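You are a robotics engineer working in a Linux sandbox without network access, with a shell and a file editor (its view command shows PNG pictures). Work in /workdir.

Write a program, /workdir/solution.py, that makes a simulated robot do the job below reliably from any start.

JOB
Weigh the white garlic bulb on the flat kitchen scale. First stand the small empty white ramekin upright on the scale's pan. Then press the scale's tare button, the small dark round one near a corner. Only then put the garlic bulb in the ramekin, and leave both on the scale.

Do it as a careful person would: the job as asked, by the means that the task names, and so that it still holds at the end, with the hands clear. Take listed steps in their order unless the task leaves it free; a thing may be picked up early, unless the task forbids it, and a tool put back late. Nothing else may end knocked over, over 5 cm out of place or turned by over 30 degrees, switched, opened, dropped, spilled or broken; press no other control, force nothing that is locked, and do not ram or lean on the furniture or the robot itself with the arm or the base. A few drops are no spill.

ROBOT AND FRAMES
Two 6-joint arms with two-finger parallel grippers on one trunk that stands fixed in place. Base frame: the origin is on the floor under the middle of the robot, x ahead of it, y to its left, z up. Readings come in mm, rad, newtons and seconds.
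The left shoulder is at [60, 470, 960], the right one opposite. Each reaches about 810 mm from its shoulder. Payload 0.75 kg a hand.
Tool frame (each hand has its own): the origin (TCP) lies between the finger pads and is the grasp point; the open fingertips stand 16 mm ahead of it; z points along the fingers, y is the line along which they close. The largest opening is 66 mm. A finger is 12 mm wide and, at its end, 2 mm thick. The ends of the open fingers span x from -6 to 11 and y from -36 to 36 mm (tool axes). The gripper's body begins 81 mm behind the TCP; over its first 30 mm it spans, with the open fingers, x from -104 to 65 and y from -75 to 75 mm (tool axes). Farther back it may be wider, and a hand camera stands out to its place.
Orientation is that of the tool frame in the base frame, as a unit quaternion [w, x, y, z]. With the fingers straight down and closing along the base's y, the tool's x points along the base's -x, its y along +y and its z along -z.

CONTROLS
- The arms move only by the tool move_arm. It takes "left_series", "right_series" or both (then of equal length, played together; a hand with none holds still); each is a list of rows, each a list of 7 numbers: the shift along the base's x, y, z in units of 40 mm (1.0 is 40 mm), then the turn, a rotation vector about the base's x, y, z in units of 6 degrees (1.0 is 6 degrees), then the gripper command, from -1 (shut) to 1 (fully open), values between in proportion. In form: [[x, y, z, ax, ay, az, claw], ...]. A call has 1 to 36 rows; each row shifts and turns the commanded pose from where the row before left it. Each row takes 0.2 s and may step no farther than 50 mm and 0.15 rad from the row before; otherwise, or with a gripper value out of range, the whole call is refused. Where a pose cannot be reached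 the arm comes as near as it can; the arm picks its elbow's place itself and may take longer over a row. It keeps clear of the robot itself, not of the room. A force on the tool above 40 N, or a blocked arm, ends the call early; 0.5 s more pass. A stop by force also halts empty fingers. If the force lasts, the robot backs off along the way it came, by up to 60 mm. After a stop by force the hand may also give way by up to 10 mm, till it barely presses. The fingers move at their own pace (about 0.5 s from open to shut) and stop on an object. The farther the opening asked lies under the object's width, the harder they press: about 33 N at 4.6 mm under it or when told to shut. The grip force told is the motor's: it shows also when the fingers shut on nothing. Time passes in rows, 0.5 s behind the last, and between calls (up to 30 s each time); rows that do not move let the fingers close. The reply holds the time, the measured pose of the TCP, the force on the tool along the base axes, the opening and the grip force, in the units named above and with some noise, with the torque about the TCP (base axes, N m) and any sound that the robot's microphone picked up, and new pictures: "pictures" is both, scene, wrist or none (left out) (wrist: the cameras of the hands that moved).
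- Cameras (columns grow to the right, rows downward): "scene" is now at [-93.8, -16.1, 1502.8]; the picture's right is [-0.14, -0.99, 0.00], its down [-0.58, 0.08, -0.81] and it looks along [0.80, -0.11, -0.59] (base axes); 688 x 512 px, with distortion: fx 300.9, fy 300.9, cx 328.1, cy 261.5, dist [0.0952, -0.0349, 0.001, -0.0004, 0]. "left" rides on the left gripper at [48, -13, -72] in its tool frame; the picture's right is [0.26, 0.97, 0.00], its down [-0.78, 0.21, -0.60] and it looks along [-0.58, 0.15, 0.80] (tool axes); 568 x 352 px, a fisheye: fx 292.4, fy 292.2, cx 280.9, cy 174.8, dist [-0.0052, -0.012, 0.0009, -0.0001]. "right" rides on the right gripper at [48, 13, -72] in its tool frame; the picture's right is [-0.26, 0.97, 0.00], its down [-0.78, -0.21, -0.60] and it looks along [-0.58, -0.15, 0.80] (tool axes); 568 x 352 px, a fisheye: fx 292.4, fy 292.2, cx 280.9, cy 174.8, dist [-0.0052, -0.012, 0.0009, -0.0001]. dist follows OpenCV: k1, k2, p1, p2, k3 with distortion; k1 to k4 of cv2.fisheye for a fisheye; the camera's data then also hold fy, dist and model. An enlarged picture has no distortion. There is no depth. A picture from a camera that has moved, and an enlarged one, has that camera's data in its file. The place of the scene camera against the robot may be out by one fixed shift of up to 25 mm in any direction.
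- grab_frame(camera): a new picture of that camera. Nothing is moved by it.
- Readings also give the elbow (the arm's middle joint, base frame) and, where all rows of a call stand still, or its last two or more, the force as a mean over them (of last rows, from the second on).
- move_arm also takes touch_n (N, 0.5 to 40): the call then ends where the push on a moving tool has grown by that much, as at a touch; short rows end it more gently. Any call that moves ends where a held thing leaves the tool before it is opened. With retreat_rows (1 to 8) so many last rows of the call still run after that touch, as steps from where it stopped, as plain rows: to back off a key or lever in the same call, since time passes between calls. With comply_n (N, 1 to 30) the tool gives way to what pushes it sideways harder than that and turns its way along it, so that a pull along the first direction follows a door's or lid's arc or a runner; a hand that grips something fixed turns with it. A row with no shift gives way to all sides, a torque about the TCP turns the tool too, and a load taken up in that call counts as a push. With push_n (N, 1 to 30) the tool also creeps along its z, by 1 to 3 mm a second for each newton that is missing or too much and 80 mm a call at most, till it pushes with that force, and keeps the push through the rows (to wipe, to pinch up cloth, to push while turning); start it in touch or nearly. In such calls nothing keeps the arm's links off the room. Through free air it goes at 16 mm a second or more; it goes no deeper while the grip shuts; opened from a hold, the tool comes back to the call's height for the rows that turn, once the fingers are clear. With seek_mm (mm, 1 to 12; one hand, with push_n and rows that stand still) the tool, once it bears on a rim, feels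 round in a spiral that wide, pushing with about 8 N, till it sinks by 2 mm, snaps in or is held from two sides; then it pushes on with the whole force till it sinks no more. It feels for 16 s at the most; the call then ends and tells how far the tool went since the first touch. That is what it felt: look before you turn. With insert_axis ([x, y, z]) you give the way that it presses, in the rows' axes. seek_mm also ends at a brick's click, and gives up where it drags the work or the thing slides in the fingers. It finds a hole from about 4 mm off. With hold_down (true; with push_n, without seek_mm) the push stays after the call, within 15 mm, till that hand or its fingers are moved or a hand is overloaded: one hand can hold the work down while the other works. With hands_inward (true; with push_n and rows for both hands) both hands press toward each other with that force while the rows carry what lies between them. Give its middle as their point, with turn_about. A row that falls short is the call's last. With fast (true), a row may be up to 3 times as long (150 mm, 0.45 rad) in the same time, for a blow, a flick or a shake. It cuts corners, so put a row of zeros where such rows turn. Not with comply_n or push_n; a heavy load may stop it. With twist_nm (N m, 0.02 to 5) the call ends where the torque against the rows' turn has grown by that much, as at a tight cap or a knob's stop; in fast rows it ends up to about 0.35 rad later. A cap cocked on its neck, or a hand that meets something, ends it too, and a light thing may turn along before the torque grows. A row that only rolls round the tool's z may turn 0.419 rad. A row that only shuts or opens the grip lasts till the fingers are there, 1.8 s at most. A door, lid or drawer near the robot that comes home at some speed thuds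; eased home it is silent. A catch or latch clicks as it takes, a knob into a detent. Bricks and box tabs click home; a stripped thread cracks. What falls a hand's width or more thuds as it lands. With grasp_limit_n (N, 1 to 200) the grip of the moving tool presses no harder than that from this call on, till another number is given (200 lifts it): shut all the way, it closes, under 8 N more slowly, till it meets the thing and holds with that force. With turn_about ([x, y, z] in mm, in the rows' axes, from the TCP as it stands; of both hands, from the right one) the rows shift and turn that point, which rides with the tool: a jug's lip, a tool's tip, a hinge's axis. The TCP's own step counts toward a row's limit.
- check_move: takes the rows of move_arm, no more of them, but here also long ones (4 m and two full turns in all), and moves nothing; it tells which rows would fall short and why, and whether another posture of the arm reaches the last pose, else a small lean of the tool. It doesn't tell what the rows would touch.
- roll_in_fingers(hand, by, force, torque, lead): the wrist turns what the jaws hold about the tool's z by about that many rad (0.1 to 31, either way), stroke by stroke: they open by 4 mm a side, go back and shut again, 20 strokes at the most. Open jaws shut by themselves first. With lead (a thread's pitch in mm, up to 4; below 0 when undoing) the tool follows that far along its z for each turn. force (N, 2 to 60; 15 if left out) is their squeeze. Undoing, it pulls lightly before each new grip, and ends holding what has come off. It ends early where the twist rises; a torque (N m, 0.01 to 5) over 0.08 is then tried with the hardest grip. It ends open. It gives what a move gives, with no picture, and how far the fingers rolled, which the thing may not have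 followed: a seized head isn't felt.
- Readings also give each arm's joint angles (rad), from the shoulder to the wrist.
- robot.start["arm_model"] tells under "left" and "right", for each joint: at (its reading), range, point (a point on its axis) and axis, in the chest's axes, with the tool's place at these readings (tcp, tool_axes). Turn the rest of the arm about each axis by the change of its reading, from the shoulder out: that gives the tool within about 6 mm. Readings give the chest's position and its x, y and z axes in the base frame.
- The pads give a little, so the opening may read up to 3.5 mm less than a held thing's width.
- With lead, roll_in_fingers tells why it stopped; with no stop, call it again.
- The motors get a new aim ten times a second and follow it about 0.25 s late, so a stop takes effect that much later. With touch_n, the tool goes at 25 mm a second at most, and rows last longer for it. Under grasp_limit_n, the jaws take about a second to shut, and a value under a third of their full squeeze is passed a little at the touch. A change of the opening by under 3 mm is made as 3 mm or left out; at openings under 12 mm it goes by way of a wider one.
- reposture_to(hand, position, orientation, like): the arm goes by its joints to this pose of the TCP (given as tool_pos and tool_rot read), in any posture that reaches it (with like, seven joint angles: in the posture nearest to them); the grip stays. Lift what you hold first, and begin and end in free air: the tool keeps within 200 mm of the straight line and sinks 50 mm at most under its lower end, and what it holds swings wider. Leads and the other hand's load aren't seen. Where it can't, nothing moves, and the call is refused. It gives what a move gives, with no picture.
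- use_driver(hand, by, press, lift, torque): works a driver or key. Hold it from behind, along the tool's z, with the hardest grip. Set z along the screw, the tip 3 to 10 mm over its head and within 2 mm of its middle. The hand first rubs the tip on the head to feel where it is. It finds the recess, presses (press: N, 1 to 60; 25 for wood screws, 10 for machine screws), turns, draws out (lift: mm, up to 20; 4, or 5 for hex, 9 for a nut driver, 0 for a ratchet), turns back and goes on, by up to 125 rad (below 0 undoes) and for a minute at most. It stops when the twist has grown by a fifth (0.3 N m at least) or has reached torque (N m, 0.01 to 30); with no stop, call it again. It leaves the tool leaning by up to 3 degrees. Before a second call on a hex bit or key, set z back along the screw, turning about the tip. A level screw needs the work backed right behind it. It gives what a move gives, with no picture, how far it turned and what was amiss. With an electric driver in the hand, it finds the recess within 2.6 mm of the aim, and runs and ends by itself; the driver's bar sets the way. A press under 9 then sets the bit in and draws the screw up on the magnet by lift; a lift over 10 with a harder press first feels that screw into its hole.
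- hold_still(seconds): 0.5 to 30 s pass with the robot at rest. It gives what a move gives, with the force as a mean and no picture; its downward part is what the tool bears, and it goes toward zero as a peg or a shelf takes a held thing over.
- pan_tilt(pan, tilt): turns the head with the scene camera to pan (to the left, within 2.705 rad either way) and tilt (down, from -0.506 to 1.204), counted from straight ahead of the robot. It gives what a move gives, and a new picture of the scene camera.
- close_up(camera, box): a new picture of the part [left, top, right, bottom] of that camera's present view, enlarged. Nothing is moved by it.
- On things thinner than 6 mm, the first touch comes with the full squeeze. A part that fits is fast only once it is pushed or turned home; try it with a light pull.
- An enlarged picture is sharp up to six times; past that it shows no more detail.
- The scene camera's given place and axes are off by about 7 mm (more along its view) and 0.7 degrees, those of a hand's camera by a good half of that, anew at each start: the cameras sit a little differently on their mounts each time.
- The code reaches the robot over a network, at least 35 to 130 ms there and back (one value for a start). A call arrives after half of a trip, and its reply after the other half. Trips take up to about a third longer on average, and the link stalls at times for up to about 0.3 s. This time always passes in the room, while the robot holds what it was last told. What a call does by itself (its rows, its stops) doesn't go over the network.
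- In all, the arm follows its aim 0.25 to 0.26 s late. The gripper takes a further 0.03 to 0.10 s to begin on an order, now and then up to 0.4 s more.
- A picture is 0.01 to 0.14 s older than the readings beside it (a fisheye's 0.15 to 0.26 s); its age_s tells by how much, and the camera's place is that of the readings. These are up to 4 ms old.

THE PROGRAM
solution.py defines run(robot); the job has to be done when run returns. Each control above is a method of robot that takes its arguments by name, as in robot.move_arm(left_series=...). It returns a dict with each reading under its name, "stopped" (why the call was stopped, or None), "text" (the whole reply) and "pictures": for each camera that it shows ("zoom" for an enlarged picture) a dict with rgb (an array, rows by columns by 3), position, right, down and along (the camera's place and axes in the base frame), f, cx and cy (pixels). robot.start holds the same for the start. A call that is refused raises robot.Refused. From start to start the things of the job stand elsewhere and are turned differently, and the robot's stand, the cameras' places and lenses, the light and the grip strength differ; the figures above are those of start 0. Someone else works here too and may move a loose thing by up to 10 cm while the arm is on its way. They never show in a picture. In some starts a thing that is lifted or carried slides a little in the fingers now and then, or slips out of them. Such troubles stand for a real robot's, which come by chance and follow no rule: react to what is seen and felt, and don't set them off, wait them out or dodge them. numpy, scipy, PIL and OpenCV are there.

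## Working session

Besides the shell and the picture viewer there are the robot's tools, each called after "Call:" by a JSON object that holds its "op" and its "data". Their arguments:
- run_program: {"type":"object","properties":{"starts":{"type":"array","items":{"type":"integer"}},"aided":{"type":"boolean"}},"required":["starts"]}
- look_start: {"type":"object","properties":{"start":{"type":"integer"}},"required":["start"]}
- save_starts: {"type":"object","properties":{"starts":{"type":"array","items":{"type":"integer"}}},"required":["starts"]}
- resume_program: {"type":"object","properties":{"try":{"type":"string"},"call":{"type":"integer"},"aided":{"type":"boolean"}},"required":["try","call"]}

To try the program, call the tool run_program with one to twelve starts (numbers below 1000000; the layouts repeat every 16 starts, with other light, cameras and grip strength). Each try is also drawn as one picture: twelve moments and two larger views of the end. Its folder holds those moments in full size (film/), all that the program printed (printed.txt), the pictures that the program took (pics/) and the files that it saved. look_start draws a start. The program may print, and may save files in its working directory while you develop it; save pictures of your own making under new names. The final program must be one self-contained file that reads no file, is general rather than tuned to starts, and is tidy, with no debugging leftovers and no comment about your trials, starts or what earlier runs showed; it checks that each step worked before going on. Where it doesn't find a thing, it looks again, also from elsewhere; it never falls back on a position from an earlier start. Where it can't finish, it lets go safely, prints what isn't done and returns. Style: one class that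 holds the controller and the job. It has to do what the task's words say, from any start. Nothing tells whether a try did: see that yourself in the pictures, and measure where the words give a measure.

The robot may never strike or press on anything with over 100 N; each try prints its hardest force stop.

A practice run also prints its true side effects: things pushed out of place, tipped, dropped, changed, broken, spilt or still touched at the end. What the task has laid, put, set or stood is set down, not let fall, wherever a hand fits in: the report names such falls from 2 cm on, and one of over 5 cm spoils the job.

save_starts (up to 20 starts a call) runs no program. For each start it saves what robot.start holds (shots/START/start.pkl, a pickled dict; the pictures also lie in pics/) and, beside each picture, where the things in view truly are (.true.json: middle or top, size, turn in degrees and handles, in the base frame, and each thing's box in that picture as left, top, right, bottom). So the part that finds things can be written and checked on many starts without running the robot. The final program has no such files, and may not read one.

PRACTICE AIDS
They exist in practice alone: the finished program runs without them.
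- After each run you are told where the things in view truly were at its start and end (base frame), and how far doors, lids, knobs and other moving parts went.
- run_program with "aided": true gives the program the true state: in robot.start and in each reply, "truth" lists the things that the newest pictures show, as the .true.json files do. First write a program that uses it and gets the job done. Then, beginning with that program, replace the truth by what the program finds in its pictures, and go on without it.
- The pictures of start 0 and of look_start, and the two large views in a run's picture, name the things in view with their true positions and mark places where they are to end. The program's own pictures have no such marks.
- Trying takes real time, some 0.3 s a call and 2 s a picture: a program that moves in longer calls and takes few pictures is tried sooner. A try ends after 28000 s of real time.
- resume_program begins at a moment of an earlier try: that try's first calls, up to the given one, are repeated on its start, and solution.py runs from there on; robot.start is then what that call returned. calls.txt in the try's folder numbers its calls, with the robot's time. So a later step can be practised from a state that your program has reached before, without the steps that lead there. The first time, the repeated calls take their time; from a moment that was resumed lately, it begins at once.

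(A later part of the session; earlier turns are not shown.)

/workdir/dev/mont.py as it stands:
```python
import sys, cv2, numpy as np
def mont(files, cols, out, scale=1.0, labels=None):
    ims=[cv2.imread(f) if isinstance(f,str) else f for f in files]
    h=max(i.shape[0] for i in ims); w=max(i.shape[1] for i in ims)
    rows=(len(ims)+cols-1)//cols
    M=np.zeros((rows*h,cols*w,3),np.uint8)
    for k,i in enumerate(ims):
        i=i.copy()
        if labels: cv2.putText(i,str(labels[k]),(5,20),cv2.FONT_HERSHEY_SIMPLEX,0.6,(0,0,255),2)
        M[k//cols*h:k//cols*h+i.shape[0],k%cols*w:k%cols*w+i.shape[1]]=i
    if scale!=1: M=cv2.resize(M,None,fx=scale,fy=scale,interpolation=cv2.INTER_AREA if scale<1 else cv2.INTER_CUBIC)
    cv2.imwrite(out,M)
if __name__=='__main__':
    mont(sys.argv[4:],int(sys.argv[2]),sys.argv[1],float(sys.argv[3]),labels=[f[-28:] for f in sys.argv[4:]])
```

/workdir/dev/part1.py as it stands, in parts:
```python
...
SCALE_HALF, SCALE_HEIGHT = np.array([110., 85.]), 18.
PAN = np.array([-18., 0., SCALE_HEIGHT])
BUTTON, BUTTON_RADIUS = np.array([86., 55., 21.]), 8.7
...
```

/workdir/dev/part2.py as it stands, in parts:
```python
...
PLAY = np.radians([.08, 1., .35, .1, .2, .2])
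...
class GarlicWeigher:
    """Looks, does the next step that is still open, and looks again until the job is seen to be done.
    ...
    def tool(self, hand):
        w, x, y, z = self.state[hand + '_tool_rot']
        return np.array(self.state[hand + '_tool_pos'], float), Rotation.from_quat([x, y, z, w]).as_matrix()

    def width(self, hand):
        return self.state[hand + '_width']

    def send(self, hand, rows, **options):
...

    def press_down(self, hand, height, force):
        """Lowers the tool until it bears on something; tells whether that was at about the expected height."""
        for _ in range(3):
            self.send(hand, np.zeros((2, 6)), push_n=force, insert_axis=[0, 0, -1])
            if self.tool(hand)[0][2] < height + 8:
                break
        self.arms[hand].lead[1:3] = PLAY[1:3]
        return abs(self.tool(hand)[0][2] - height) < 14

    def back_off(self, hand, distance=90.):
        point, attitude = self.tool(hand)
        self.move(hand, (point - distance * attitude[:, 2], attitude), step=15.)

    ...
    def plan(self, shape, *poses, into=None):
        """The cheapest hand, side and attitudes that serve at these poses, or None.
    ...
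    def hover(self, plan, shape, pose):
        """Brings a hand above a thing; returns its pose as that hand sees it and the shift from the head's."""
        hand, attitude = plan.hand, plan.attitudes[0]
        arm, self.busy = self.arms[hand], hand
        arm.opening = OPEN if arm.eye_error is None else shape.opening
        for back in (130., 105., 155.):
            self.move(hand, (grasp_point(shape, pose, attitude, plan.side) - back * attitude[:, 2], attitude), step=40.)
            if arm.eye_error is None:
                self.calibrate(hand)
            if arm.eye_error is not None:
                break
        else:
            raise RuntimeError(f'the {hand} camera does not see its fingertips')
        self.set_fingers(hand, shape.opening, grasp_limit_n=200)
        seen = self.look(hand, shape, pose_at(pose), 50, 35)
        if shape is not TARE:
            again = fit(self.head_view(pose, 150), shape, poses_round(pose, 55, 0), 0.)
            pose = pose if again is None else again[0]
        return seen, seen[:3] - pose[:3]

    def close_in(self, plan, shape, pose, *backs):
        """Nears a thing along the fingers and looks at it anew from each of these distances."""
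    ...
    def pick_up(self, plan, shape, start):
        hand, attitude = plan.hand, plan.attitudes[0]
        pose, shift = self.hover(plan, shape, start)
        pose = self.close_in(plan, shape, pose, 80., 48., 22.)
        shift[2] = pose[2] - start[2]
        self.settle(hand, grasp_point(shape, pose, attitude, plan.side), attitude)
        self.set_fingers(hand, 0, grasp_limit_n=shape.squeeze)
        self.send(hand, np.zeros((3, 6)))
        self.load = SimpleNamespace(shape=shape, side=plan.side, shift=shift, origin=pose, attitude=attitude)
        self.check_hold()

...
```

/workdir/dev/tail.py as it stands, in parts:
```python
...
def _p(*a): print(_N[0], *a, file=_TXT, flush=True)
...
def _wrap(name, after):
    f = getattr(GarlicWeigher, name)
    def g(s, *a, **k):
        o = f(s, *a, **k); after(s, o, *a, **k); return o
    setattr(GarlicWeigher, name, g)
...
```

```bash
cd /workdir; cat dev/part2.py | tail -n +521; cat dev/tail.py; cat dev/build.sh dev/d.sh; cat dev/vf.py
```

```text
                ramekin = found[0]
            elif lift == CLEARANCE:
                raise RuntimeError(f'the {hand} hand does not see the ramekin')
        rim = self.holding_at(pose_at(above(ramekin, RIM_HEIGHT)), attitude)
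        self.move(hand, (rim - 17 * UP, attitude), step=5.)
        self.check_hold()
        if not self.press_down(hand, rim[2] - 26, 1.5):
            raise RuntimeError('the garlic does not go into the ramekin')
        self.release(self.width(hand) + 6)

    def bring(self, shape, goal=None):
        """Takes a thing to its goal; if no hand reaches both, or with no goal, to a free spot on the table."""
        start = getattr(self.scene, shape.name)
        into = RAMEKIN if shape is GARLIC else None
        plan = None if goal is None else self.plan(shape, start, goal, into=into)
        direct, spot = plan is not None, goal
        if not direct:
            for spot in self.free_spots(shape):
                plan = self.plan(shape, start, spot)
                if plan and (goal is None or self.plan(shape, spot, goal, into=into)):
                    break
            else:
                raise RuntimeError(f'no hand can bring the {shape.name} to its place')
        self.pick_up(plan, shape, start)
        target = pose_at(spot[:3] + self.load.shift)
        self.carry(target, plan.attitudes[1])
        if direct and into:
            self.put_in_ramekin(plan.attitudes[1])
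        else:
            self.set_down(target, plan.attitudes[1])

    def press_tare(self):
        button = pose_at(on_scale(self.scene.scale, BUTTON))
        plan = self.plan(TARE, button)
        if plan is None:
            raise RuntimeError('the tare button is out of reach')
        button, _ = self.hover(plan, TARE, button)
        button = self.close_in(plan, TARE, button, 80., 48., 28.)
        point = grasp_point(TARE, button, plan.attitudes[0], 1)
        self.settle(plan.hand, point + 8 * UP, plan.attitudes[0])
        self.presses += 1
        self.press_down(plan.hand, point[2], min(5. * self.presses, 25.))
        self.back_off(plan.hand)

    def let_go(self):
        """Leaves the busy hand empty and clear; what it still holds goes back to where it was taken from."""
        hand, load = self.busy, self.load
        if load is not None:
            try:
                self.check_hold()
                self.carry(load.origin, load.attitude)
                self.set_down(load.origin, load.attitude)
                return
            except RuntimeError:
                if self.load is not None:
                    self.press_down(hand, self.table, 2.)
                    self.release(load.shape.opening)
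                    return
        if hand is not None:
            self.set_fingers(hand, max(self.arms[hand].opening, min(self.width(hand) + 10, OPEN)))
            self.back_off(hand)

    def next_step(self):
        """Does what the scene asks for next; returns True when nothing is left to do."""
        scene = self.scene = self.survey()
        pan = on_scale(scene.scale, PAN)
        on_pan = length(scene.ramekin[:2] - pan[:2]) < (35 if self.tared else 20)
        garlic_off = not over_scale(scene.scale, scene.garlic, GARLIC.radius / 2)
        if scene.filled:
            self.open_step = None if on_pan else 'keeping the ramekin on the pan'
            return True
        if not on_pan:
            self.presses, self.tared = 0, False
        elif garlic_off:
            self.tared = self.presses > 0 and self.shows_zero(scene.scale)
        if not self.tared and not garlic_off:
            self.open_step = 'clearing the scale'
            self.bring(GARLIC)
        elif not on_pan:
            self.open_step = 'standing the ramekin on the pan'
            self.bring(RAMEKIN, pose_at(pan))
        elif not self.tared:
            self.open_step = 'taring the scale'
            self.press_tare()
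        else:
            self.open_step = 'putting the garlic in the ramekin'
            self.bring(GARLIC, pose_at(scene.ramekin[:3] + FLOOR_HEIGHT * UP))
        return False

    def run(self):
        trouble = 'too many attempts'
        for _ in range(24):
            try:
                if self.next_step():
                    break
            except LookupError as error:
                trouble = error
                break
            except (RuntimeError, self.robot.Refused) as error:
                trouble = error
                print(f'Trying again: {error}.')
                self.let_go()
        self.park()
        print('Done.' if self.open_step is None else f'Not done: {self.open_step} and what follows ({trouble}).')


def run(robot):
    GarlicWeigher(robot).run()


# ---- development wrapper
import pickle, traceback, os
_LOG = []; _TXT = open('dbg.txt', 'w'); _N = [0]; _last = [0]
np.set_printoptions(suppress=True, linewidth=200, precision=1)
def _p(*a): print(_N[0], *a, file=_TXT, flush=True)
class _Rec:
    def __init__(s, r): s._r = r; s.start = r.start; s.Refused = r.Refused; s.T = {}
    def __getattr__(s, n):
        def call(**k):
            r = getattr(s._r, n)(**k); _N[0] += 1; d = dict(r)
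            if d.get('pictures'): d['pictures'] = {c: {**p, 'rgb': cv2.imencode('.jpg', p['rgb'], [1, 97])[1]} for c, p in d['pictures'].items()}
            _LOG.append((n, k, d)); return r
        return call
def _wrap(name, after):
    f = getattr(GarlicWeigher, name)
    def g(s, *a, **k):
        o = f(s, *a, **k); after(s, o, *a, **k); return o
    setattr(GarlicWeigher, name, g)
_fit = fit
def fit(view, shape, poses, depth):
    o = _fit(view, shape, poses, depth); g = np.median(poses, 0)
    _p('  fit', shape.name, 'head' if view.eye[2] > 1400 else 'hand', 'NONE' if o is None else f'{o[0][:3]} d{o[0][:3]-g[:3]} lean{np.degrees(o[0][3:5])} {o[1]:.2f}')
    _LOG.append(('fit', dict(n=_N[0], shape=shape.name, px=project(view, outline_at(view, shape, g if o is None else o[0])), f=view.f, score=o and o[1], open=view.open > 0), {}))
    return o
_ink = ink_width
def ink_width(v, s):
    o = _ink(v, s); _p('  ink', o); return o
_mv = GarlicWeigher.move
def _move(s, hand, *path, **k):
    arm = s.arms[hand]; J = lambda: inverse(arm, *s.tool(hand), np.array(s.state[hand + '_joint angles'])[arm.joints])
    q0 = J(); l0 = arm.lead.copy(); p0 = s.tool(hand)[0]
    _mv(s, hand, *path, **k)
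    _last[0] = s.tool(hand)[0]; q1 = J(); qt = inverse(arm, *path[-1], q1)
    _LOG.append(('joint', dict(hand=hand, q0=q0, q1=q1, qt=qt, l0=l0, l1=arm.lead.copy(), n=_N[0], d=path[-1][0] - p0, e=s.tool(hand)[0] - path[-1][0]), {}))
    _p('    mv', hand[0], 'd', path[-1][0] - p0, 'err', s.tool(hand)[0] - path[-1][0], 'F', s.state[hand + '_ft_force'], 'w', s.width(hand), 'z %.1f' % s.tool(hand)[0][2])
GarlicWeigher.move = _move
_wrap('survey', lambda s, o: _p('SURVEY t', s.state['time_s'], o.scale, o.ramekin[:3], o.garlic[:3], o.filled, len(o.clutter)))
_wrap('plan', lambda s, o, sh, *a, **k: _p('PLAN', sh.name, [x[:3] for x in a], o and (o.hand, round(o.cost, 1), o.side, [(round(np.degrees(np.arctan2(-A[0, 1], A[1, 1]))), round(np.degrees(np.arccos(-A[2, 2])))) for A in o.attitudes])))
_wrap('calibrate', lambda s, o, h: _p('CAL', h, s.arms[h].eye_error))
_wrap('hover', lambda s, o, *a: _p('HOVER shift', o[1]))
_wrap('pick_up', lambda s, o, *a: _p('PICKED', s.load.shift, s.width(s.busy), s.state[s.busy + '_finger_force']))
_wrap('press_down', lambda s, o, h, z, f: _p('PRESSED', o, 'dz %.1f' % (s.tool(h)[0][2] - z), 'moved', s.tool(h)[0] - _last[0], 'F', s.state[h + '_ft_force'], 't', s.state['time_s']))
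_rel = GarlicWeigher.release
def _release(s, opening):
    if 'truth' in s.robot.start:
        r = s.robot.close_up(camera=s.busy, box=HAND_BOX)
        _p('TRUTH at release', [(t['name'], t['centre']) for t in r['truth'] if t['name'] in ('ramekin', 'garlic bulb')])
    _rel(s, opening)
GarlicWeigher.release = _release
def run(robot):
    try:
        GarlicWeigher(_Rec(robot)).run()
    except Exception:
        print(traceback.format_exc()[-700:])
    finally:
        st = {k: v for k, v in robot.start.items()}
        pickle.dump((st, _LOG), open('log.pkl', 'wb'))
#!/bin/sh
cd /workdir; if [ "$1" = final ]; then cat dev/part1.py dev/part2.py > solution.py; else cat dev/part1.py dev/part2.py dev/tail.py > solution.py; fi; python3 -m py_compile solution.py
#!/bin/sh
# d.sh rundir pattern
grep -E "$2" /workdir/runs/$1/dbg.txt | sed 's/np.float64//g; s/array//g; s/  */ /g' | cut -c1-${3:-150}
import pickle,sys,numpy as np,cv2
sys.path.insert(0,'/workdir/dev')
from mont import mont
# usage: vf.py cols scale run:n,n,n run:n ...
ims=[];lab=[]
import glob
for a in sys.argv[3:]:
    run,ns=a.split(':'); d=glob.glob(f'/workdir/runs/{run}')[0]; st,log=pickle.load(open(d+'/log.pkl','rb'))
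    calls=[e for e in log if e[0] not in('fit','joint')]
    for n in map(int,ns.split(',')):
        p=list(calls[n-1][2]['pictures'].values())[0]; im=cv2.imdecode(p['rgb'],1)[...,::-1].copy(); t=''
        for e in log:
            if e[0]=='fit' and e[1]['n']==n:
                k=p['f']/e[1]['f']; m=cv2.resize(e[1]['open'].astype(np.uint8),im.shape[1::-1]); cs,_=cv2.findContours(1-m,0,1); cv2.drawContours(im,cs,-1,(0,200,0),1)
                for q in e[1]['px']: cv2.circle(im,(int(((q[0]+.5)*k-.5)*16),int(((q[1]+.5)*k-.5)*16)),18,(0,0,255) if e[1]['score'] else (255,0,0),-1,shift=4)
                t=f"{e[1]['score'] or 0:.2f}"
        c=np.zeros((568,688,3),np.uint8); c[:im.shape[0],:im.shape[1]]=im[:568,:688]; ims.append(im); lab.append(f"{d.split('start')[-1]}:{n} {t}")
H=max(i.shape[0] for i in ims);W=max(i.shape[1] for i in ims)
ims=[cv2.copyMakeBorder(i,0,H-i.shape[0],0,W-i.shape[1],0) for i in ims]
mont(ims,int(sys.argv[1]),'/workdir/dev/m1.png',float(sys.argv[2]),lab)
```

```bash
cd /workdir; dev/d.sh 009_start32 '.' 170 | grep -v '^[0-9]* fit.*head' | head -150; ls runs; ls runs/009_start32
```

```text
1 mv l d [ 57.7 350.3 18.3] err [-0.4 1.7 4.4] F [10.3, -1.5, 7.0] w 66.1 z 1154.4
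2 mv r d [ 68.7 197.5 25. ] err [-0.1 0.4 -3.9] F [-10.6, -1.1, -8.7] w 66.1 z 1146.1
7 SURVEY t 4.4 [480.7 115.4 886.6 0. -0. 0. ] [522. -41.6 886.6] [ 407.9 -171.1 886.6] False 1686
7 PLAN ramekin [([522. , -41.6, 886.6]), ([462.7, 115.2, 904.6])] None
7 PLAN ramekin [([522. , -41.6, 886.6]), ([440. , -50. , 886.6])] ('right', (18.6), 1, [(58, 25), (48, 25)])
7 PLAN ramekin [([440. , -50. , 886.6]), ([462.7, 115.2, 904.6])] ('left', (24.9), -1, [(-69, 30), (-41, 30)])
8 mv r d [ 127.9 384.1 -101.6] err [ 0.9 -2. -9.5] F [-14.4, -13.1, -5.7] w 66.1 z 1035.0
9 CAL right [-10.5 0.5 5.5]
11 fit ramekin hand [500.8 -38.6 901.4] d[-21.1 3. 14.9] lean[2.4 1.7] 0.86
12 HOVER shift [-21.4 2.5 14.9]
13 mv r d [-10. 19.9 -20.8] err [-1.3 -0.2 1.2] F [2.9, 2.8, 6.0] w 38.0 z 1015.2
14 fit ramekin hand [501.2 -39.3 898.6] d[ 0.3 -0.7 -2.8] lean[2.1 1.7] 0.85
15 mv r d [ 8.8 11.1 -33. ] err [-2.2 -1. -1.4] F [0.5, -2.5, 4.5] w 38.0 z 980.8
16 fit ramekin hand [503.4 -40.6 897.3] d[ 2.3 -1.3 -1.3] lean[2.6 1.9] 0.80
17 mv r d [ 10.5 8.7 -23.5] err [-1. 1. -0.3] F [-15.7, -14.9, -3.3] w 38.0 z 957.0
18 fit ramekin hand [508.5 -43. 895.3] d[ 5. -2.4 -1.9] lean[-0.2 -1.3] 0.58
19 mv r d [ 9.1 6. -21.5] err [-0.8 -0.1 -0.8] F [-16.6, -15.5, -1.9] w 38.0 z 934.7
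21 PICKED [-21.4 2.5 8.8] 4.6 26.7
22 mv r d [-0. 0. 23.1] err [-0.3 0.6 -5. ] F [-3.4, -3.1, -10.0] w 4.6 z 952.7
23 mv r d [-84.5 -0.1 4.8] err [ 0.4 -2.4 0. ] F [14.6, 17.8, -1.1] w 4.6 z 957.5
24 mv r d [ -0.4 2.4 -13. ] err [-0.3 -0.8 5.1] F [1.6, 2.6, 4.7] w 4.6 z 949.6
27 PRESSED True dz 6.6 moved [-0.4 -0.1 -7.5] F [1.5, 3.2, 4.3] t 27.9
28 TRUTH at release [('ramekin', [418.0, -43.0, 935.0]), ('garlic bulb', [396.0, -165.0, 926.0])]
30 mv r d [-27. -28.2 81.1] err [ 3. 0.9 -0.7] F [9.9, 15.2, 1.0] w 37.7 z 1022.6
31 mv r d [ -34.9 -402.3 127.4] err [-0.7 2.3 7.2] F [-10.7, -0.6, -12.5] w 37.7 z 1157.2
35 SURVEY t 34.2 [480.2 115.3 887.1 -0. -0. 0. ] [428.5 -47. 887.1] [ 407.4 -170.8 887.1] False 1632
35 PLAN ramekin [([428.5, -47. , 887.1]), ([462.2, 115.2, 905.1])] ('left', (19.2), -1, [(-70, 25), (-41, 25)])
36 mv l d [ 42. -465.5 -109.7] err [ 4.1 -2.6 -12.8] F [-12.6, 17.2, -7.5] w 66.1 z 1032.2
37 CAL left [-6.6 1.6 -0.4]
39 fit ramekin hand [404.7 -44.6 909.2] d[-23.8 2.4 22.1] lean[-1. 1.7] 0.63
40 HOVER shift [-22.3 5.1 22.1]
41 mv l d [-18.6 -11.3 -10.9] err [-1.3 1.7 -4. ] F [14.2, -21.9, 4.8] w 38.0 z 1017.8
42 fit ramekin hand [402.7 -45.2 910. ] d[-2. -0.6 0.8] lean[-2. 2.] 0.68
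43 mv l d [ 4.3 -14.5 -24.2] err [-1.8 2.7 2.3] F [-0.2, 0.4, 4.6] w 38.0 z 995.9
44 fit ramekin hand [414.7 -48.3 901.9] d[12. -3.1 -8.1] lean[-2.9 -1.1] 0.56
45 mv l d [ 15.8 -15.5 -34. ] err [-0.6 0. -0.2] F [-11.7, 17.8, -1.4] w 38.0 z 961.7
46 fit ramekin hand [413.7 -43.5 904.5] d[-1.1 4.9 2.6] lean[-1.7 -0.4] 0.52
47 mv l d [ 3.2 -4.6 -17.1] err [-1.1 -0.2 -0. ] F [-11.1, 15.0, -0.2] w 38.0 z 944.6
49 PICKED [-22.3 5.1 17.4] 6.1 27.1
50 mv l d [ 0. 0. 22.] err [-0.3 1.5 -2.6] F [-3.5, 5.4, -8.6] w 6.1 z 964.6
51 mv l d [ 38.9 146.4 23. ] err [-0.1 -3.7 -0.6] F [12.8, -15.1, 0.2] w 6.1 z 987.0
52 mv l d [ 0.1 3.7 -15.4] err [-0.4 2.2 2.6] F [12.8, -15.6, -2.0] w 6.1 z 974.2
54 PRESSED True dz 7.5 moved [ 0.1 1.1 -4.1] F [11.1, -13.1, -1.0] t 56.1
55 TRUTH at release [('ramekin', [442.0, 121.0, 953.0]), ('garlic bulb', [396.0, -165.0, 926.0])]
57 mv l d [-29.4 25.6 81.1] err [ 2.9 -2.4 19.9] F [1.6, -0.7, -8.1] w 38.0 z 1071.9
58 mv l d [-57.9 333.9 78.1] err [ 0.9 -0.2 6.9] F [-9.9, 0.3, -10.8] w 38.0 z 1156.9
62 SURVEY t 62.1 [480.6 115.5 886.8 0. 0. 0. ] [453.2 118.5 904.8] [ 407.7 -171. 886.8] False 1670
62 PLAN tare button [([566.2, 171.1, 907.8])] ('left', (6.3), 1, [(-31, 20)])
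63 mv l d [ 199.6 -257.6 -108.9] err [-5.8 2.6 -9.5] F [-15.1, 9.7, -5.7] w 0.0 z 1038.5
65 fit tare button hand [548.4 169.3 921.2] d[-17.9 -1.8 13.5] lean[-0. 0.] 1.00
65 HOVER shift [-17.9 -1.8 13.5]
66 mv l d [ 1.4 -11.8 -23.9] err [-0.1 0.2 0.8] F [1.9, -0.3, 6.6] w 0.0 z 1015.3
67 fit tare button hand [551.1 170.5 919.4] d[ 2.7 1.1 -1.8] lean[-0. 0.] 1.00
68 mv l d [ 12.2 -4.6 -32.7] err [-1.8 -0.3 -0.1] F [2.0, -1.7, 6.2] w 0.0 z 982.5
69 fit tare button hand [552.2 174.2 918.9] d[ 1.1 3.7 -0.5] lean[-0. 0.] 1.00
70 mv l d [ 8.8 0.5 -19.1] err [ 1.1 1.2 -0.1] F [-1.6, 0.0, 4.9] w 0.0 z 963.3
71 fit tare button hand [551.7 176.9 921. ] d[-0.5 2.7 2. ] lean[-0. 0.] 1.00
72 mv l d [ 6.7 -3.3 -16.2] err [-1.7 1.1 -2.7] F [-0.2, 0.0, 5.5] w 0.0 z 944.4
73 PRESSED True dz 2.1 moved [ 0.5 -0.1 -3.2] F [2.1, -2.9, 7.8] t 73.5
74 mv l d [-26.1 16.1 84.6] err [ 3.4 -0.3 -4.8] F [0.6, -0.6, -7.7] w 0.0 z 1021.0
75 mv l d [-200.4 257.8 129. ] err [ 1.6 -0.9 16.8] F [11.4, -1.1, 7.9] w 0.0 z 1166.8
79 SURVEY t 78.2 [480.6 115.3 886.8 0. -0. 0. ] [452.7 117.1 904.8] [ 407.7 -170.9 886.8] False 1760
80 ink 28.0
80 PLAN garlic [([ 407.7, -170.9, 886.8]), ([452.7, 117.1, 912.1])] None
80 PLAN garlic [([ 407.7, -170.9, 886.8]), ([420. , -40. , 886.8])] ('right', (4.6), 1, [(41, 10), (50, 10)])
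80 PLAN garlic [([420. , -40. , 886.8]), ([452.7, 117.1, 912.1])] ('left', (14.0), 1, [(-55, 25), (-42, 0)])
81 mv r d [ 62.4 265.8 -115.1] err [-2.1 -0.7 -3.7] F [-11.8, -11.0, -5.4] w 65.5 z 1039.3
83 fit garlic hand [ 381.6 -165.8 908.2] d[-26.1 5.2 21.4] lean[0. 0.] 0.83
84 HOVER shift [-26.1 5.1 21.4]
85 mv r d [-18.5 10.4 -24.5] err [-1.1 -1.3 1. ] F [14.0, 12.2, 4.9] w 65.5 z 1016.1
86 fit garlic hand [ 382.6 -165.5 902.2] d[ 1. 0.2 -6.1] lean[-0. 0.] 0.79
87 mv r d [ 6.3 5.2 -38.5] err [-0.9 -0.1 -0.2] F [2.6, 0.9, 7.2] w 65.5 z 977.4
88 fit garlic hand [ 386.7 -166.5 899.1] d[ 4.1 -1. -3.1] lean[-0. 0.] 0.68
89 mv r d [ 8.4 2.1 -28.6] err [-1.8 -1.9 0.3] F [1.5, 2.4, 6.8] w 65.5 z 949.1
90 fit garlic hand [ 389.4 -167.8 898.1] d[ 2.7 -1.3 -1. ] lean[0. 0.] 0.64
91 mv r d [ 7.5 3. -22.9] err [ 0.2 0.9 -0.8] F [0.8, 2.4, 6.2] w 65.5 z 925.4
93 PICKED [-26.1 5.1 11.3] 55.1 15.7
94 mv r d [ 0. 0. 24.2] err [-0.1 -0.1 -1.5] F [-0.8, 0.9, -9.0] w 55.1 z 946.7
95 mv r d [ 3.5 133.2 1.5] err [ 2.1 -2.4 -3. ] F [-13.5, -16.8, -4.6] w 54.5 z 945.2
96 mv r d [ -2.1 2.4 -10. ] err [0.2 1.4 0.8] F [2.5, 3.1, 6.3] w 54.5 z 936.0
97 PRESSED True dz 6.1 moved [-0.9 0.1 -3.7] F [3.1, 3.5, 4.7] t 97.6
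98 TRUTH at release [('ramekin', [442.0, 122.0, 941.0]), ('garlic bulb', [398.0, -28.0, 934.0])]
100 mv r d [ -9.8 -12. 88.7] err [ 0.7 2.3 -1.6] F [0.8, -0.9, -8.5] w 65.5 z 1018.7
101 mv r d [ -55.8 -408.9 131.3] err [ 0.9 0.5 13.6] F [12.1, 1.2, 7.8] w 65.5 z 1163.6
105 ink 28.5
106 SURVEY t 104.4 [480.8 115.3 886.6 -0. -0. 0. ] [453.2 118.5 904.6] [409. -32.5 886.6] False 1641
107 ink 28.5
107 PLAN garlic [([409. , -32.5, 886.6]), ([453.2, 118.5, 911.9])] ('left', (12.6), 1, [(-70, 20), (-42, 0)])
108 mv l d [ 65.7 -442.2 -129.9] err [ 1.2 -0. -13.3] F [-13.5, 18.2, -8.0] w 65.8 z 1023.9
110 fit garlic hand [385.7 -24. 912.9] d[-23.2 8.5 26.3] lean[ 0. -0.] 0.68
111 HOVER shift [-22.9 8.3 26.3]
112 mv l d [-18.4 -7.2 -7.9] err [ 0.4 -1.4 -3.8] F [15.9, -19.9, 6.0] w 65.8 z 1012.7
113 fit garlic hand [385.3 -25.4 911. ] d[-0.5 -1.4 -1.9] lean[0. 0.] 0.64
114 mv l d [ 2.8 -10.3 -28.2] err [-0.8 2.7 2.4] F [1.8, -2.4, 5.9] w 65.8 z 986.9
115 fit garlic hand [388.8 -25.7 907.7] d[ 3.5 -0.3 -3.3] lean[0. 0.] 0.59
116 mv l d [ 7.3 -11.4 -30.1] err [-0.1 1.2 -1.3] F [-11.7, 17.2, -2.4] w 65.8 z 955.5
117 fit garlic hand [392.1 -24.7 905.7] d[ 3.3 1. -2. ] lean[0. 0.] 0.55
118 mv l d [ 6. -7.3 -21.4] err [-1.4 0.6 -0.3] F [-12.9, 16.4, -2.3] w 65.8 z 933.8
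120 PICKED [-22.9 8.3 19.1] 55.1 15.7
121 mv l d [ 0. 0. 22.5] err [-0.3 0.5 -4.8] F [0.9, -0.2, -7.9] w 55.1 z 951.3
122 mv l d [ 41.4 149.8 67.9] err [-0.7 -3. 3.8] F [1.2, -2.7, -6.1] w 54.5 z 1023.0
123 mv l d [ 0.7 3. -3.8] err [ 1.8 -0.4 0.2] F [21.1, -19.9, 5.5] w 54.5 z 1019.4
124 fit ramekin hand [429.2 117.7 923.7] d[-1.2 -9.1 -0. ] lean[-2.8 2.5] 0.48
125 mv l d [ -1. -6.4 -16.3] err [-0.1 2. 0.2] F [-9.9, 9.2, -4.6] w 54.5 z 1003.3
126 fit ramekin hand [432.8 117.3 923.7] d[ 3.7 -0.4 0. ] lean[-5.8 -0.5] 0.57
127 mv l d [ 1.4 -0.1 -14.3] err [-0.8 -0.9 3.5] F [4.8, -2.9, 5.4] w 54.5 z 992.5
128 fit ramekin hand [432.8 117.6 923.7] d[-0. 0.3 0. ] lean[-6.4 0.2] 0.55
129 mv l d [ 1.3 1.7 -12.6] err [-0.9 -0.9 0.9] F [2.8, -2.6, 6.5] w 54.5 z 980.8
131 PRESSED True dz 4.5 moved [-0.1 0.1 -5.4] F [2.1, -3.3, 6.0] t 130.3
132 TRUTH at release [('ramekin', [442.0, 122.0, 941.0]), ('garlic bulb', [443.0, 119.0, 971.0])]
134 mv l d [ 0.6 -0. 90. ] err [-0.3 0.8 -2.2] F [-18.5, 18.8, -11.7] w 60.6 z 1063.2
135 mv l d [-106.4 329.1 86.8] err [ 0.9 -5.2 13.2] F [12.1, -1.1, 8.4] w 60.6 z 1163.2
139 ink 41.5
140 SURVEY t 136.6 [480.7 115.4 886.5 0. -0. 0. ] [449.7 113.7 904.5] [448. 119.2 911.8] True 1754
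002_start0
003_start0
004_start0
005_start0
006_start16
006_start17
006_start18
006_start19
006_start20
006_start21
006_start22
006_start23
006_start24
006_start25
006_start26
006_start31
007_start32
008_start32
009_start32
calls.txt
dbg.txt
film
film.png
log.pkl
pics
printed.txt
solution.py
```

```bash
cd /workdir; python3 - <<'E'
import re
p='dev/part2.py'; s=open(p).read()
old=s[s.index('    def press_down('):s.index('    def back_off(')]
new='''    def press_down(self, hand, height, force):
        """Lowers the tool until it bears on something; tells whether that was at about the expected height."""
        for _ in range(8):
            before = self.tool(hand)[0][2]
            self.send(hand, np.zeros((6, 6)), push_n=force, insert_axis=[0, 0, -1])
            if self.tool(hand)[0][2] > before - 3:
                break
        self.arms[hand].lead[1:3] = PLAY[1:3]
        return abs(self.tool(hand)[0][2] - height) < 16

'''
s=s.replace(old,new)
s=s.replace('''        """Brings a hand above a thing; returns its pose as that hand sees it and the shift from the head's."""''','''        """Brings a hand above a thing; returns its pose as that hand sees it and as the head does."""''')
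s=s.replace("        return seen, seen[:3] - pose[:3]\n","        return seen, pose\n")
s=s.replace('''        pose, shift = self.hover(plan, shape, start)
        pose = self.close_in(plan, shape, pose, 80., 48., 22.)
        shift[2] = pose[2] - start[2]
''','''        pose, start = self.hover(plan, shape, start)
        pose = self.close_in(plan, shape, pose, 80., 48., 22.)
''')
s=s.replace("self.load = SimpleNamespace(shape=shape, side=plan.side, shift=shift, origin=pose, attitude=attitude)","self.load = SimpleNamespace(shape=shape, side=plan.side, shift=(pose - start)[:3], origin=pose, attitude=attitude)")
s=s.replace("(35 if self.tared else 20)","(35 if self.tared else 17)")
open(p,'w').write(s)
p='dev/part1.py'; s=open(p).read()
s=s.replace("PAN = np.array([-18., 0., SCALE_HEIGHT])","PAN = np.array([-23., 0., SCALE_HEIGHT])")
open(p,'w').write(s)
p='dev/tail.py'; s=open(p).read()
s=s.replace("_wrap('hover', lambda s, o, *a: _p('HOVER shift', o[1]))","_wrap('hover', lambda s, o, *a: _p('HOVER shift', (o[0] - o[1])[:3]))")
s=s.replace("_rel = GarlicWeigher.release","""_wrap('send', lambda s, o, h, rows, **k: 'push_n' in k and _p('    push', s.tool(h)[0], s.state[h + '_ft_force'], s.width(h)))
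_lg = GarlicWeigher.let_go
def _let_go(s):
    _p('LETGO', traceback.format_exc().splitlines()[-1]); _lg(s)
GarlicWeigher.let_go = _let_go
_rel = GarlicWeigher.release""")
open(p,'w').write(s)
E
dev/build.sh
```

```text
(no output)
```

Call:
{"op": "run_program", "data": {"starts": [32,33], "aided": true}}

```text
start 32: the program ran to its end; ended at 167 s after 159 calls; force stops 0; side effects: none; picture: runs/010_start32/film.png
truly, at the start (base frame, mm): ramekin middle [509.0, -37.0, 923.0], turned 85.0 degrees; kitchen scale pan top [452.0, 120.0, 918.0], turned 90.0 degrees; kitchen scale tare button middle [556.0, 175.0, 919.0], slid to -0.0 (shut 0.0, open 2.0); garlic bulb middle [396.0, -165.0, 926.0], turned -118.0 degrees; kitchen scale middle [470.0, 120.0, 909.0], turned 90.0 degrees; tomato middle [430.0, -300.0, 925.0], turned 90.0 degrees
truly, at the end (base frame, mm): ramekin middle [442.0, 120.0, 941.0], turned 119.0 degrees; kitchen scale pan top [452.0, 120.0, 918.0], turned 90.0 degrees; kitchen scale tare button middle [556.0, 175.0, 919.0], slid to -0.0 (shut 0.0, open 2.0); garlic bulb middle [436.0, 126.0, 952.0], turned -78.0 degrees; dough ball middle [462.0, 551.0, 919.0]; tomato middle [430.0, -300.0, 925.0], turned 90.0 degrees; dough ball middle [575.0, 479.0, 922.0]; baking tray middle [613.0, 518.0, 913.0], turned 139.0 degrees; dough ball middle [556.0, 653.0, 918.0]; dough ball middle [667.0, 381.0, 917.0]; dough ball middle [669.0, 571.0, 918.0]; kitchen scale middle [470.0, 120.0, 909.0], turned 90.0 degrees
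truly, parts that move: kitchen scale tare button slides from 0 (shut) to 2 (open) mm: -0 at the start, -0 to 2 on the way, -0 at the end
Trying again: the right hand does not see the ramekin.
Done.

start 33: the program ran to its end; ended at 131 s after 122 calls; force stops 0; side effects: ramekin was dropped, not set down; picture: runs/010_start33/film.png
truly, at the start (base frame, mm): ramekin middle [341.0, -94.0, 923.0], turned -138.0 degrees; kitchen scale pan top [352.0, 120.0, 918.0], turned 90.0 degrees; kitchen scale tare button middle [456.0, 175.0, 919.0], slid to -0.0 (shut 0.0, open 2.0); garlic bulb middle [395.0, -203.0, 926.0], turned -164.0 degrees; kitchen scale middle [370.0, 120.0, 909.0], turned 90.0 degrees; tomato middle [330.0, -300.0, 925.0], turned 90.0 degrees; serving spoon middle [619.0, 1.0, 955.0], turned 93.0 degrees; flour bowl middle [615.0, 46.0, 940.0], turned 90.0 degrees; basil sprig middle [673.0, -144.0, 986.0], turned 88.0 degrees; basil sprig middle [677.0, -194.0, 995.0], turned 89.0 degrees
truly, at the end (base frame, mm): ramekin middle [345.0, 147.0, 941.0], turned -157.0 degrees; kitchen scale pan top [352.0, 120.0, 918.0], turned 90.0 degrees; kitchen scale tare button middle [456.0, 175.0, 919.0], slid to -0.0 (shut 0.0, open 2.0); garlic bulb middle [345.0, 149.0, 952.0], turned -122.0 degrees; dough ball middle [362.0, 551.0, 919.0]; tomato middle [330.0, -300.0, 925.0], turned 90.0 degrees; dough ball middle [475.0, 479.0, 922.0]; baking tray middle [513.0, 518.0, 913.0], turned 139.0 degrees; dough ball middle [456.0, 653.0, 918.0]; dough ball middle [567.0, 381.0, 917.0]; dough ball middle [569.0, 571.0, 918.0]; dough ball middle [665.0, 479.0, 917.0]; kitchen scale middle [370.0, 120.0, 909.0], turned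 90.0 degrees; basil sprig middle [677.0, -194.0, 995.0], turned 89.0 degrees
truly, parts that move: kitchen scale tare button slides from 0 (shut) to 2 (open) mm: -0 at the start, -0 to 2 on the way, -0 at the end
Done.
```

```bash
cd /workdir; dev/d.sh 010_start32 'push|PRESS|TRUTH|LETGO|NONE|PICKED|SURV' 150; echo; dev/d.sh 010_start33 '.' 150 | grep -v 'fit.*head' | head -64; cat runs/010_start33/printed.txt
```

```text
7 SURVEY t 4.4 [480.2 115.4 887.1 -0. -0. 0. ] [521.4 -41.4 887.1] [ 407.6 -171. 887.1] False 1686
16 fit ramekin hand NONE
16 LETGO RuntimeError: the right hand does not see the ramekin
23 SURVEY t 23.0 [480.8 115.4 886.6 0. -0. 0. ] [479.7 -90.2 886.6] [ 407.9 -171.1 886.6] False 1640
37 PICKED [-19.1 -0. 10.3] 4.1 27.1
41 push [385.3 -30. 939.2] [0.3, 0.1, 4.2] 4.3
42 push [385.9 -29.2 935.9] [1.2, -0.4, 5.3] 4.3
43 push [385.9 -29.2 935.9] [1.6, 1.3, 6.0] 4.3
43 PRESSED True dz -0.8 moved [ 0.2 0.4 -13.9] F [1.6, 1.3, 6.0] t 47.0
44 TRUTH at release [('ramekin', [424.0, -44.0, 925.0]), ('garlic bulb', [396.0, -165.0, 926.0])]
51 SURVEY t 53.7 [480.1 115.3 887.1 0. -0. 0. ] [437.2 -49.5 887.1] [ 407.4 -170.9 887.1] False 1747
65 PICKED [-14.3 5.8 20.5] 4.6 27.2
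69 push [416.1 93.3 968.3] [-0.2, -1.0, 3.9] 4.3
70 push [416.2 93.5 966.5] [-0.2, -0.4, 6.7] 4.3
70 PRESSED True dz 0.6 moved [ 0.2 0.2 -9.7] F [-0.2, -0.4, 6.7] t 76.9
71 TRUTH at release [('ramekin', [443.0, 121.0, 946.0]), ('garlic bulb', [396.0, -165.0, 926.0])]
78 SURVEY t 83.2 [480.7 115.8 886.5 -0. -0. 0. ] [455.7 116.7 904.5] [ 408. -171.1 886.5] False 1662
89 push [558.3 171.7 939.3] [8.1, -5.8, 15.4] 0.0
90 push [558.3 171.8 939.3] [6.8, -4.5, 13.5] 0.0
90 PRESSED True dz 1.2 moved [ 3.8 -1.6 -6.4] F [6.8, -4.5, 13.5] t 97.2
96 SURVEY t 102.0 [480.7 115.4 886.5 0. -0. 0. ] [455.9 117.6 904.5] [ 408. -171. 886.5] False 1765
110 PICKED [-18.4 3. 11.5] 54.8 16.1
114 push [404.3 -33.1 925.1] [1.8, 3.8, 5.6] 54.8
115 push [404.4 -32.9 923.6] [-1.8, -2.2, 5.3] 54.8
115 PRESSED True dz -2.6 moved [ 0.7 0.4 -11.8] F [-1.8, -2.2, 5.3] t 123.8
116 TRUTH at release [('ramekin', [444.0, 121.0, 941.0]), ('garlic bulb', [407.0, -30.0, 926.0])]
124 SURVEY t 130.4 [480.1 115.2 887. -0. -0. 0. ] [455.4 117.2 905. ] [417.5 -34.6 887. ] False 1631
138 PICKED [-14.9 7.5 18.7] 55.4 16.4
148 push [438.3 119.1 974.8] [18.1, -17.0, 3.9] 55.4
149 push [438.2 119.9 970.7] [19.3, -17.0, 5.3] 55.1
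150 push [438.9 120.5 969. ] [17.8, -16.7, 7.6] 55.1
150 PRESSED True dz -1.5 moved [ 0.6 1.5 -11.3] F [17.8, -16.7, 7.6] t 159.5
151 TRUTH at release [('ramekin', [444.0, 121.0, 941.0]), ('garlic bulb', [445.0, 120.0, 966.0])]
159 SURVEY t 165.7 [480.7 115.4 886.7 0. 0. 0. ] [453.3 116. 904.7] [447.7 121.5 912. ] True 1745

1 mv l d [ 61.9 338.3 -4.9] err [-0.8 0.7 4.6] F [12.4, -0.8, 10.6] w 65.9 z 1154.6
2 mv r d [ 60.2 -343.8 17.9] err [-0.2 0.3 3.6] F [12.0, 1.2, 8.5] w 65.9 z 1153.6
8 SURVEY t 5.2 [369.3 136.1 899.4 -0. -0. 0. ] [341.4 -79.5 899.4] [ 393.7 -185.6 899.4] False 1444
8 PLAN ramekin [([341.4, -79.5, 899.4]), ([346.3, 135.9, 917.4])] ('left', (14.6), 1, [(-33, 20), (-49, 20)])
9 mv l d [ -2.5 -474.2 -93.1] err [ 1.3 -0. -13.7] F [-11.0, 23.9, -11.9] w 65.9 z 1047.8
10 CAL left [ 0.4 -4.8 1. ]
12 fit ramekin hand [330.7 -93.4 905.6] d[-10.7 -13.9 6.3] lean[-0.9 3. ] 0.66
13 HOVER shift [-10.6 -14.2 6.3]
14 mv l d [ 4.3 -21.4 -26.8] err [-3.2 1. 1.8] F [-4.9, 13.5, -2.8] w 37.8 z 1022.6
15 fit ramekin hand [331.9 -93.8 902.7] d[ 1.2 -0.4 -2.9] lean[-0.9 2.6] 0.67
16 mv l d [ 13.3 -7.3 -34.8] err [-3.1 0.7 -1. ] F [-0.5, -0.5, 5.1] w 37.8 z 986.8
17 fit ramekin hand [334.1 -93.2 900.4] d[ 2.2 0.5 -2.3] lean[-1.4 2.6] 0.50
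18 mv l d [ 12.8 -4.7 -25.8] err [-0.5 2.4 -2.8] F [-3.7, 7.3, 1.2] w 37.8 z 958.2
19 fit ramekin hand [336.6 -93.5 899.1] d[ 2.5 -0.3 -1.3] lean[-2.5 2.1] 0.49
20 mv l d [ 9. -6.2 -19.1] err [0.5 1.1 1. ] F [-10.7, 18.0, -0.7] w 37.8 z 940.1
22 PICKED [ -4.7 -14.4 -0.2] 4.7 21.0
23 mv l d [ 0. 0. 22.] err [-0.1 0.4 -5.6] F [-13.7, 27.4, -8.9] w 4.7 z 957.9
24 mv l d [ 11. 205.1 24.3] err [ 2.8 -1.7 8.4] F [12.2, -14.5, 1.0] w 4.7 z 990.6
25 mv l d [ -2.8 1.7 -24.4] err [-1. 1.4 0.5] F [2.2, -0.8, 5.8] w 4.7 z 966.7
26 push [373. 148.2 963. ] [1.4, 0.8, 6.6] 4.7
27 push [373. 148. 962.5] [1.3, 1.2, 7.7] 4.7
27 PRESSED True dz 5.3 moved [ 0.1 -0.4 -4.2] F [1.3, 1.2, 7.7] t 30.8
28 TRUTH at release [('ramekin', [343.0, 124.0, 943.0]), ('garlic bulb', [395.0, -203.0, 926.0])]
30 mv l d [-20.1 24.2 84.3] err [ 1.9 -1.7 1.7] F [-0.1, -1.2, -8.7] w 37.4 z 1046.3
31 mv l d [-24.8 279.5 103.7] err [ 1.8 -1.5 4.2] F [-11.2, 1.4, -12.1] w 37.4 z 1154.2
36 SURVEY t 37.1 [369.2 136.1 899.5 -0. -0. 0. ] [342.4 138.5 917.5] [ 393.6 -185.6 899.5] False 1453
36 PLAN tare button [([454.8, 191.6, 920.5])] ('left', (1.2), 1, [(-35, 10)])
37 mv l d [ 109.5 -247.4 -88.3] err [-3.6 4.3 -8.6] F [-14.5, 9.4, -7.4] w 0.0 z 1057.3
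39 fit tare button hand [452.4 168.9 918.7] d[ -2.4 -22.7 -1.8] lean[-0. -0.] 1.00
39 HOVER shift [ -2.4 -22.7 -1.8]
40 mv l d [ 7.1 -30.3 -42.2] err [-1. 1. 3.2] F [1.6, -0.9, 5.0] w 0.0 z 1018.0
41 fit tare button hand [451.3 171. 918.4] d[-1.1 2.1 -0.3] lean[-0. 0.] 1.00
42 mv l d [ 4.4 -2.1 -35. ] err [ 0.4 -1.6 0. ] F [1.3, -2.7, 7.2] w 0.0 z 983.0
43 fit tare button hand [451.5 173.3 918.4] d[ 0.2 2.3 -0. ] lean[ 0. -0.] 1.00
44 mv l d [ 2.7 1.9 -19.7] err [ 0.4 -0. 0.6] F [1.8, -2.8, 7.5] w 0.0 z 963.9
45 fit tare button hand [453.1 174.4 917.9] d[ 1.6 1.1 -0.5] lean[0. 0.] 0.99
46 mv l d [ 5.1 -1.7 -20.7] err [-0.3 1.4 0.2] F [2.0, -3.0, 7.2] w 0.0 z 943.4
47 push [457.8 172.9 936.6] [2.6, -2.4, 15.7] 0.0
48 push [457.8 172.9 936.7] [1.5, -1.7, 15.0] 0.0
48 PRESSED True dz 1.5 moved [ 0.1 0.6 -6.7] F [1.5, -1.7, 15.0] t 51.5
49 mv l d [-13.8 9.3 88.5] err [ 2.7 -2.8 -6.7] F [0.5, 1.2, -9.0] w 0.0 z 1018.5
50 mv l d [-116.7 270.6 131.5] err [ 1.1 -3.3 11. ] F [12.8, -1.4, 8.4] w 0.0 z 1161.0
55 SURVEY t 56.3 [369.3 136.1 899.3 -0. 0. 0. ] [342.5 138.6 917.3] [ 393.7 -185.6 899.3] False 1458
56 ink 28.5
56 PLAN garlic [([ 393.7, -185.6, 899.3]), ([342.5, 138.6, 924.6])] None
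56 PLAN garlic [([ 393.7, -185.6, 899.3]), ([310. , -20. , 899.3])] ('right', (6.3), 1, [(40, 10), (61, 10)])
56 PLAN garlic [([310. , -20. , 899.3]), ([342.5, 138.6, 924.6])] ('left', (2.5), 1, [(-63, 10), (-50, 0)])
57 mv r d [ 51.4 253.2 -99.9] err [ -0.3 -2.6 -10.1] F [-10.2, -8.8, -4.5] w 65.9 z 1045.4
58 CAL right [-2.4 -4. 3.7]
60 fit garlic hand [ 387.3 -202.6 907.4] d[ -6.4 -16.9 8.1] lean[ 0. -0.] 0.85
61 HOVER shift [ -6.2 -17. 8.1]
62 mv r d [ 0.1 -9.6 -30.9] err [0.4 0. 2.4] F [11.5, 10.7, 3.2] w 65.9 z 1016.8
63 fit garlic hand [ 388.1 -203.6 903.7] d[ 0.8 -1. -3.8] lean[0. 0.] 0.81
64 mv r d [ 4.6 2.6 -37.7] err [-1.7 -1.5 0.7] F [1.0, 1.0, 6.7] w 65.9 z 979.8
65 fit garlic hand [ 389.6 -203.4 900.1] d[ 1.5 0.2 -3.6] lean[0. 0.] 0.70
66 mv r d [ 6.7 4.6 -29.9] err [ 0.2 -1.2 -0.2] F [1.0, 1.5, 7.0] w 65.9 z 949.7
67 fit garlic hand [ 392.2 -203. 897.9] d[ 2.5 0.4 -2.2] lean[0. 0.] 0.63
68 mv r d [ 5.2 4.1 -23.7] err [ 2.7 0.8 -0.1] F [0.8, 1.6, 6.0] w 65.9 z 925.9
70 PICKED [ -1.4 -17.4 -1.4] 56.9 16.4
71 mv r d [ 0. 0. 23.7] err [ 0.5 0.6 -0.3] F [-0.6, 0.3, -9.5] w 56.9 z 947.8
72 mv r d [-87.5 165.1 0.2] err [-0. -2.6 -3.2] F [-8.6, -14.7, -4.3] w 56.9 z 944.8
73 mv r d [ 0. 2.6 -9.8] err [-0.6 0.5 1.4] F [1.5, 2.4, 6.0] w 56.9 z 936.4
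74 push [309. -34.5 931.8] [0.7, 1.8, 4.9] 56.9
75 push [309.1 -34.4 927.9] [1.9, 0.8, 5.3] 56.9
Done.
```

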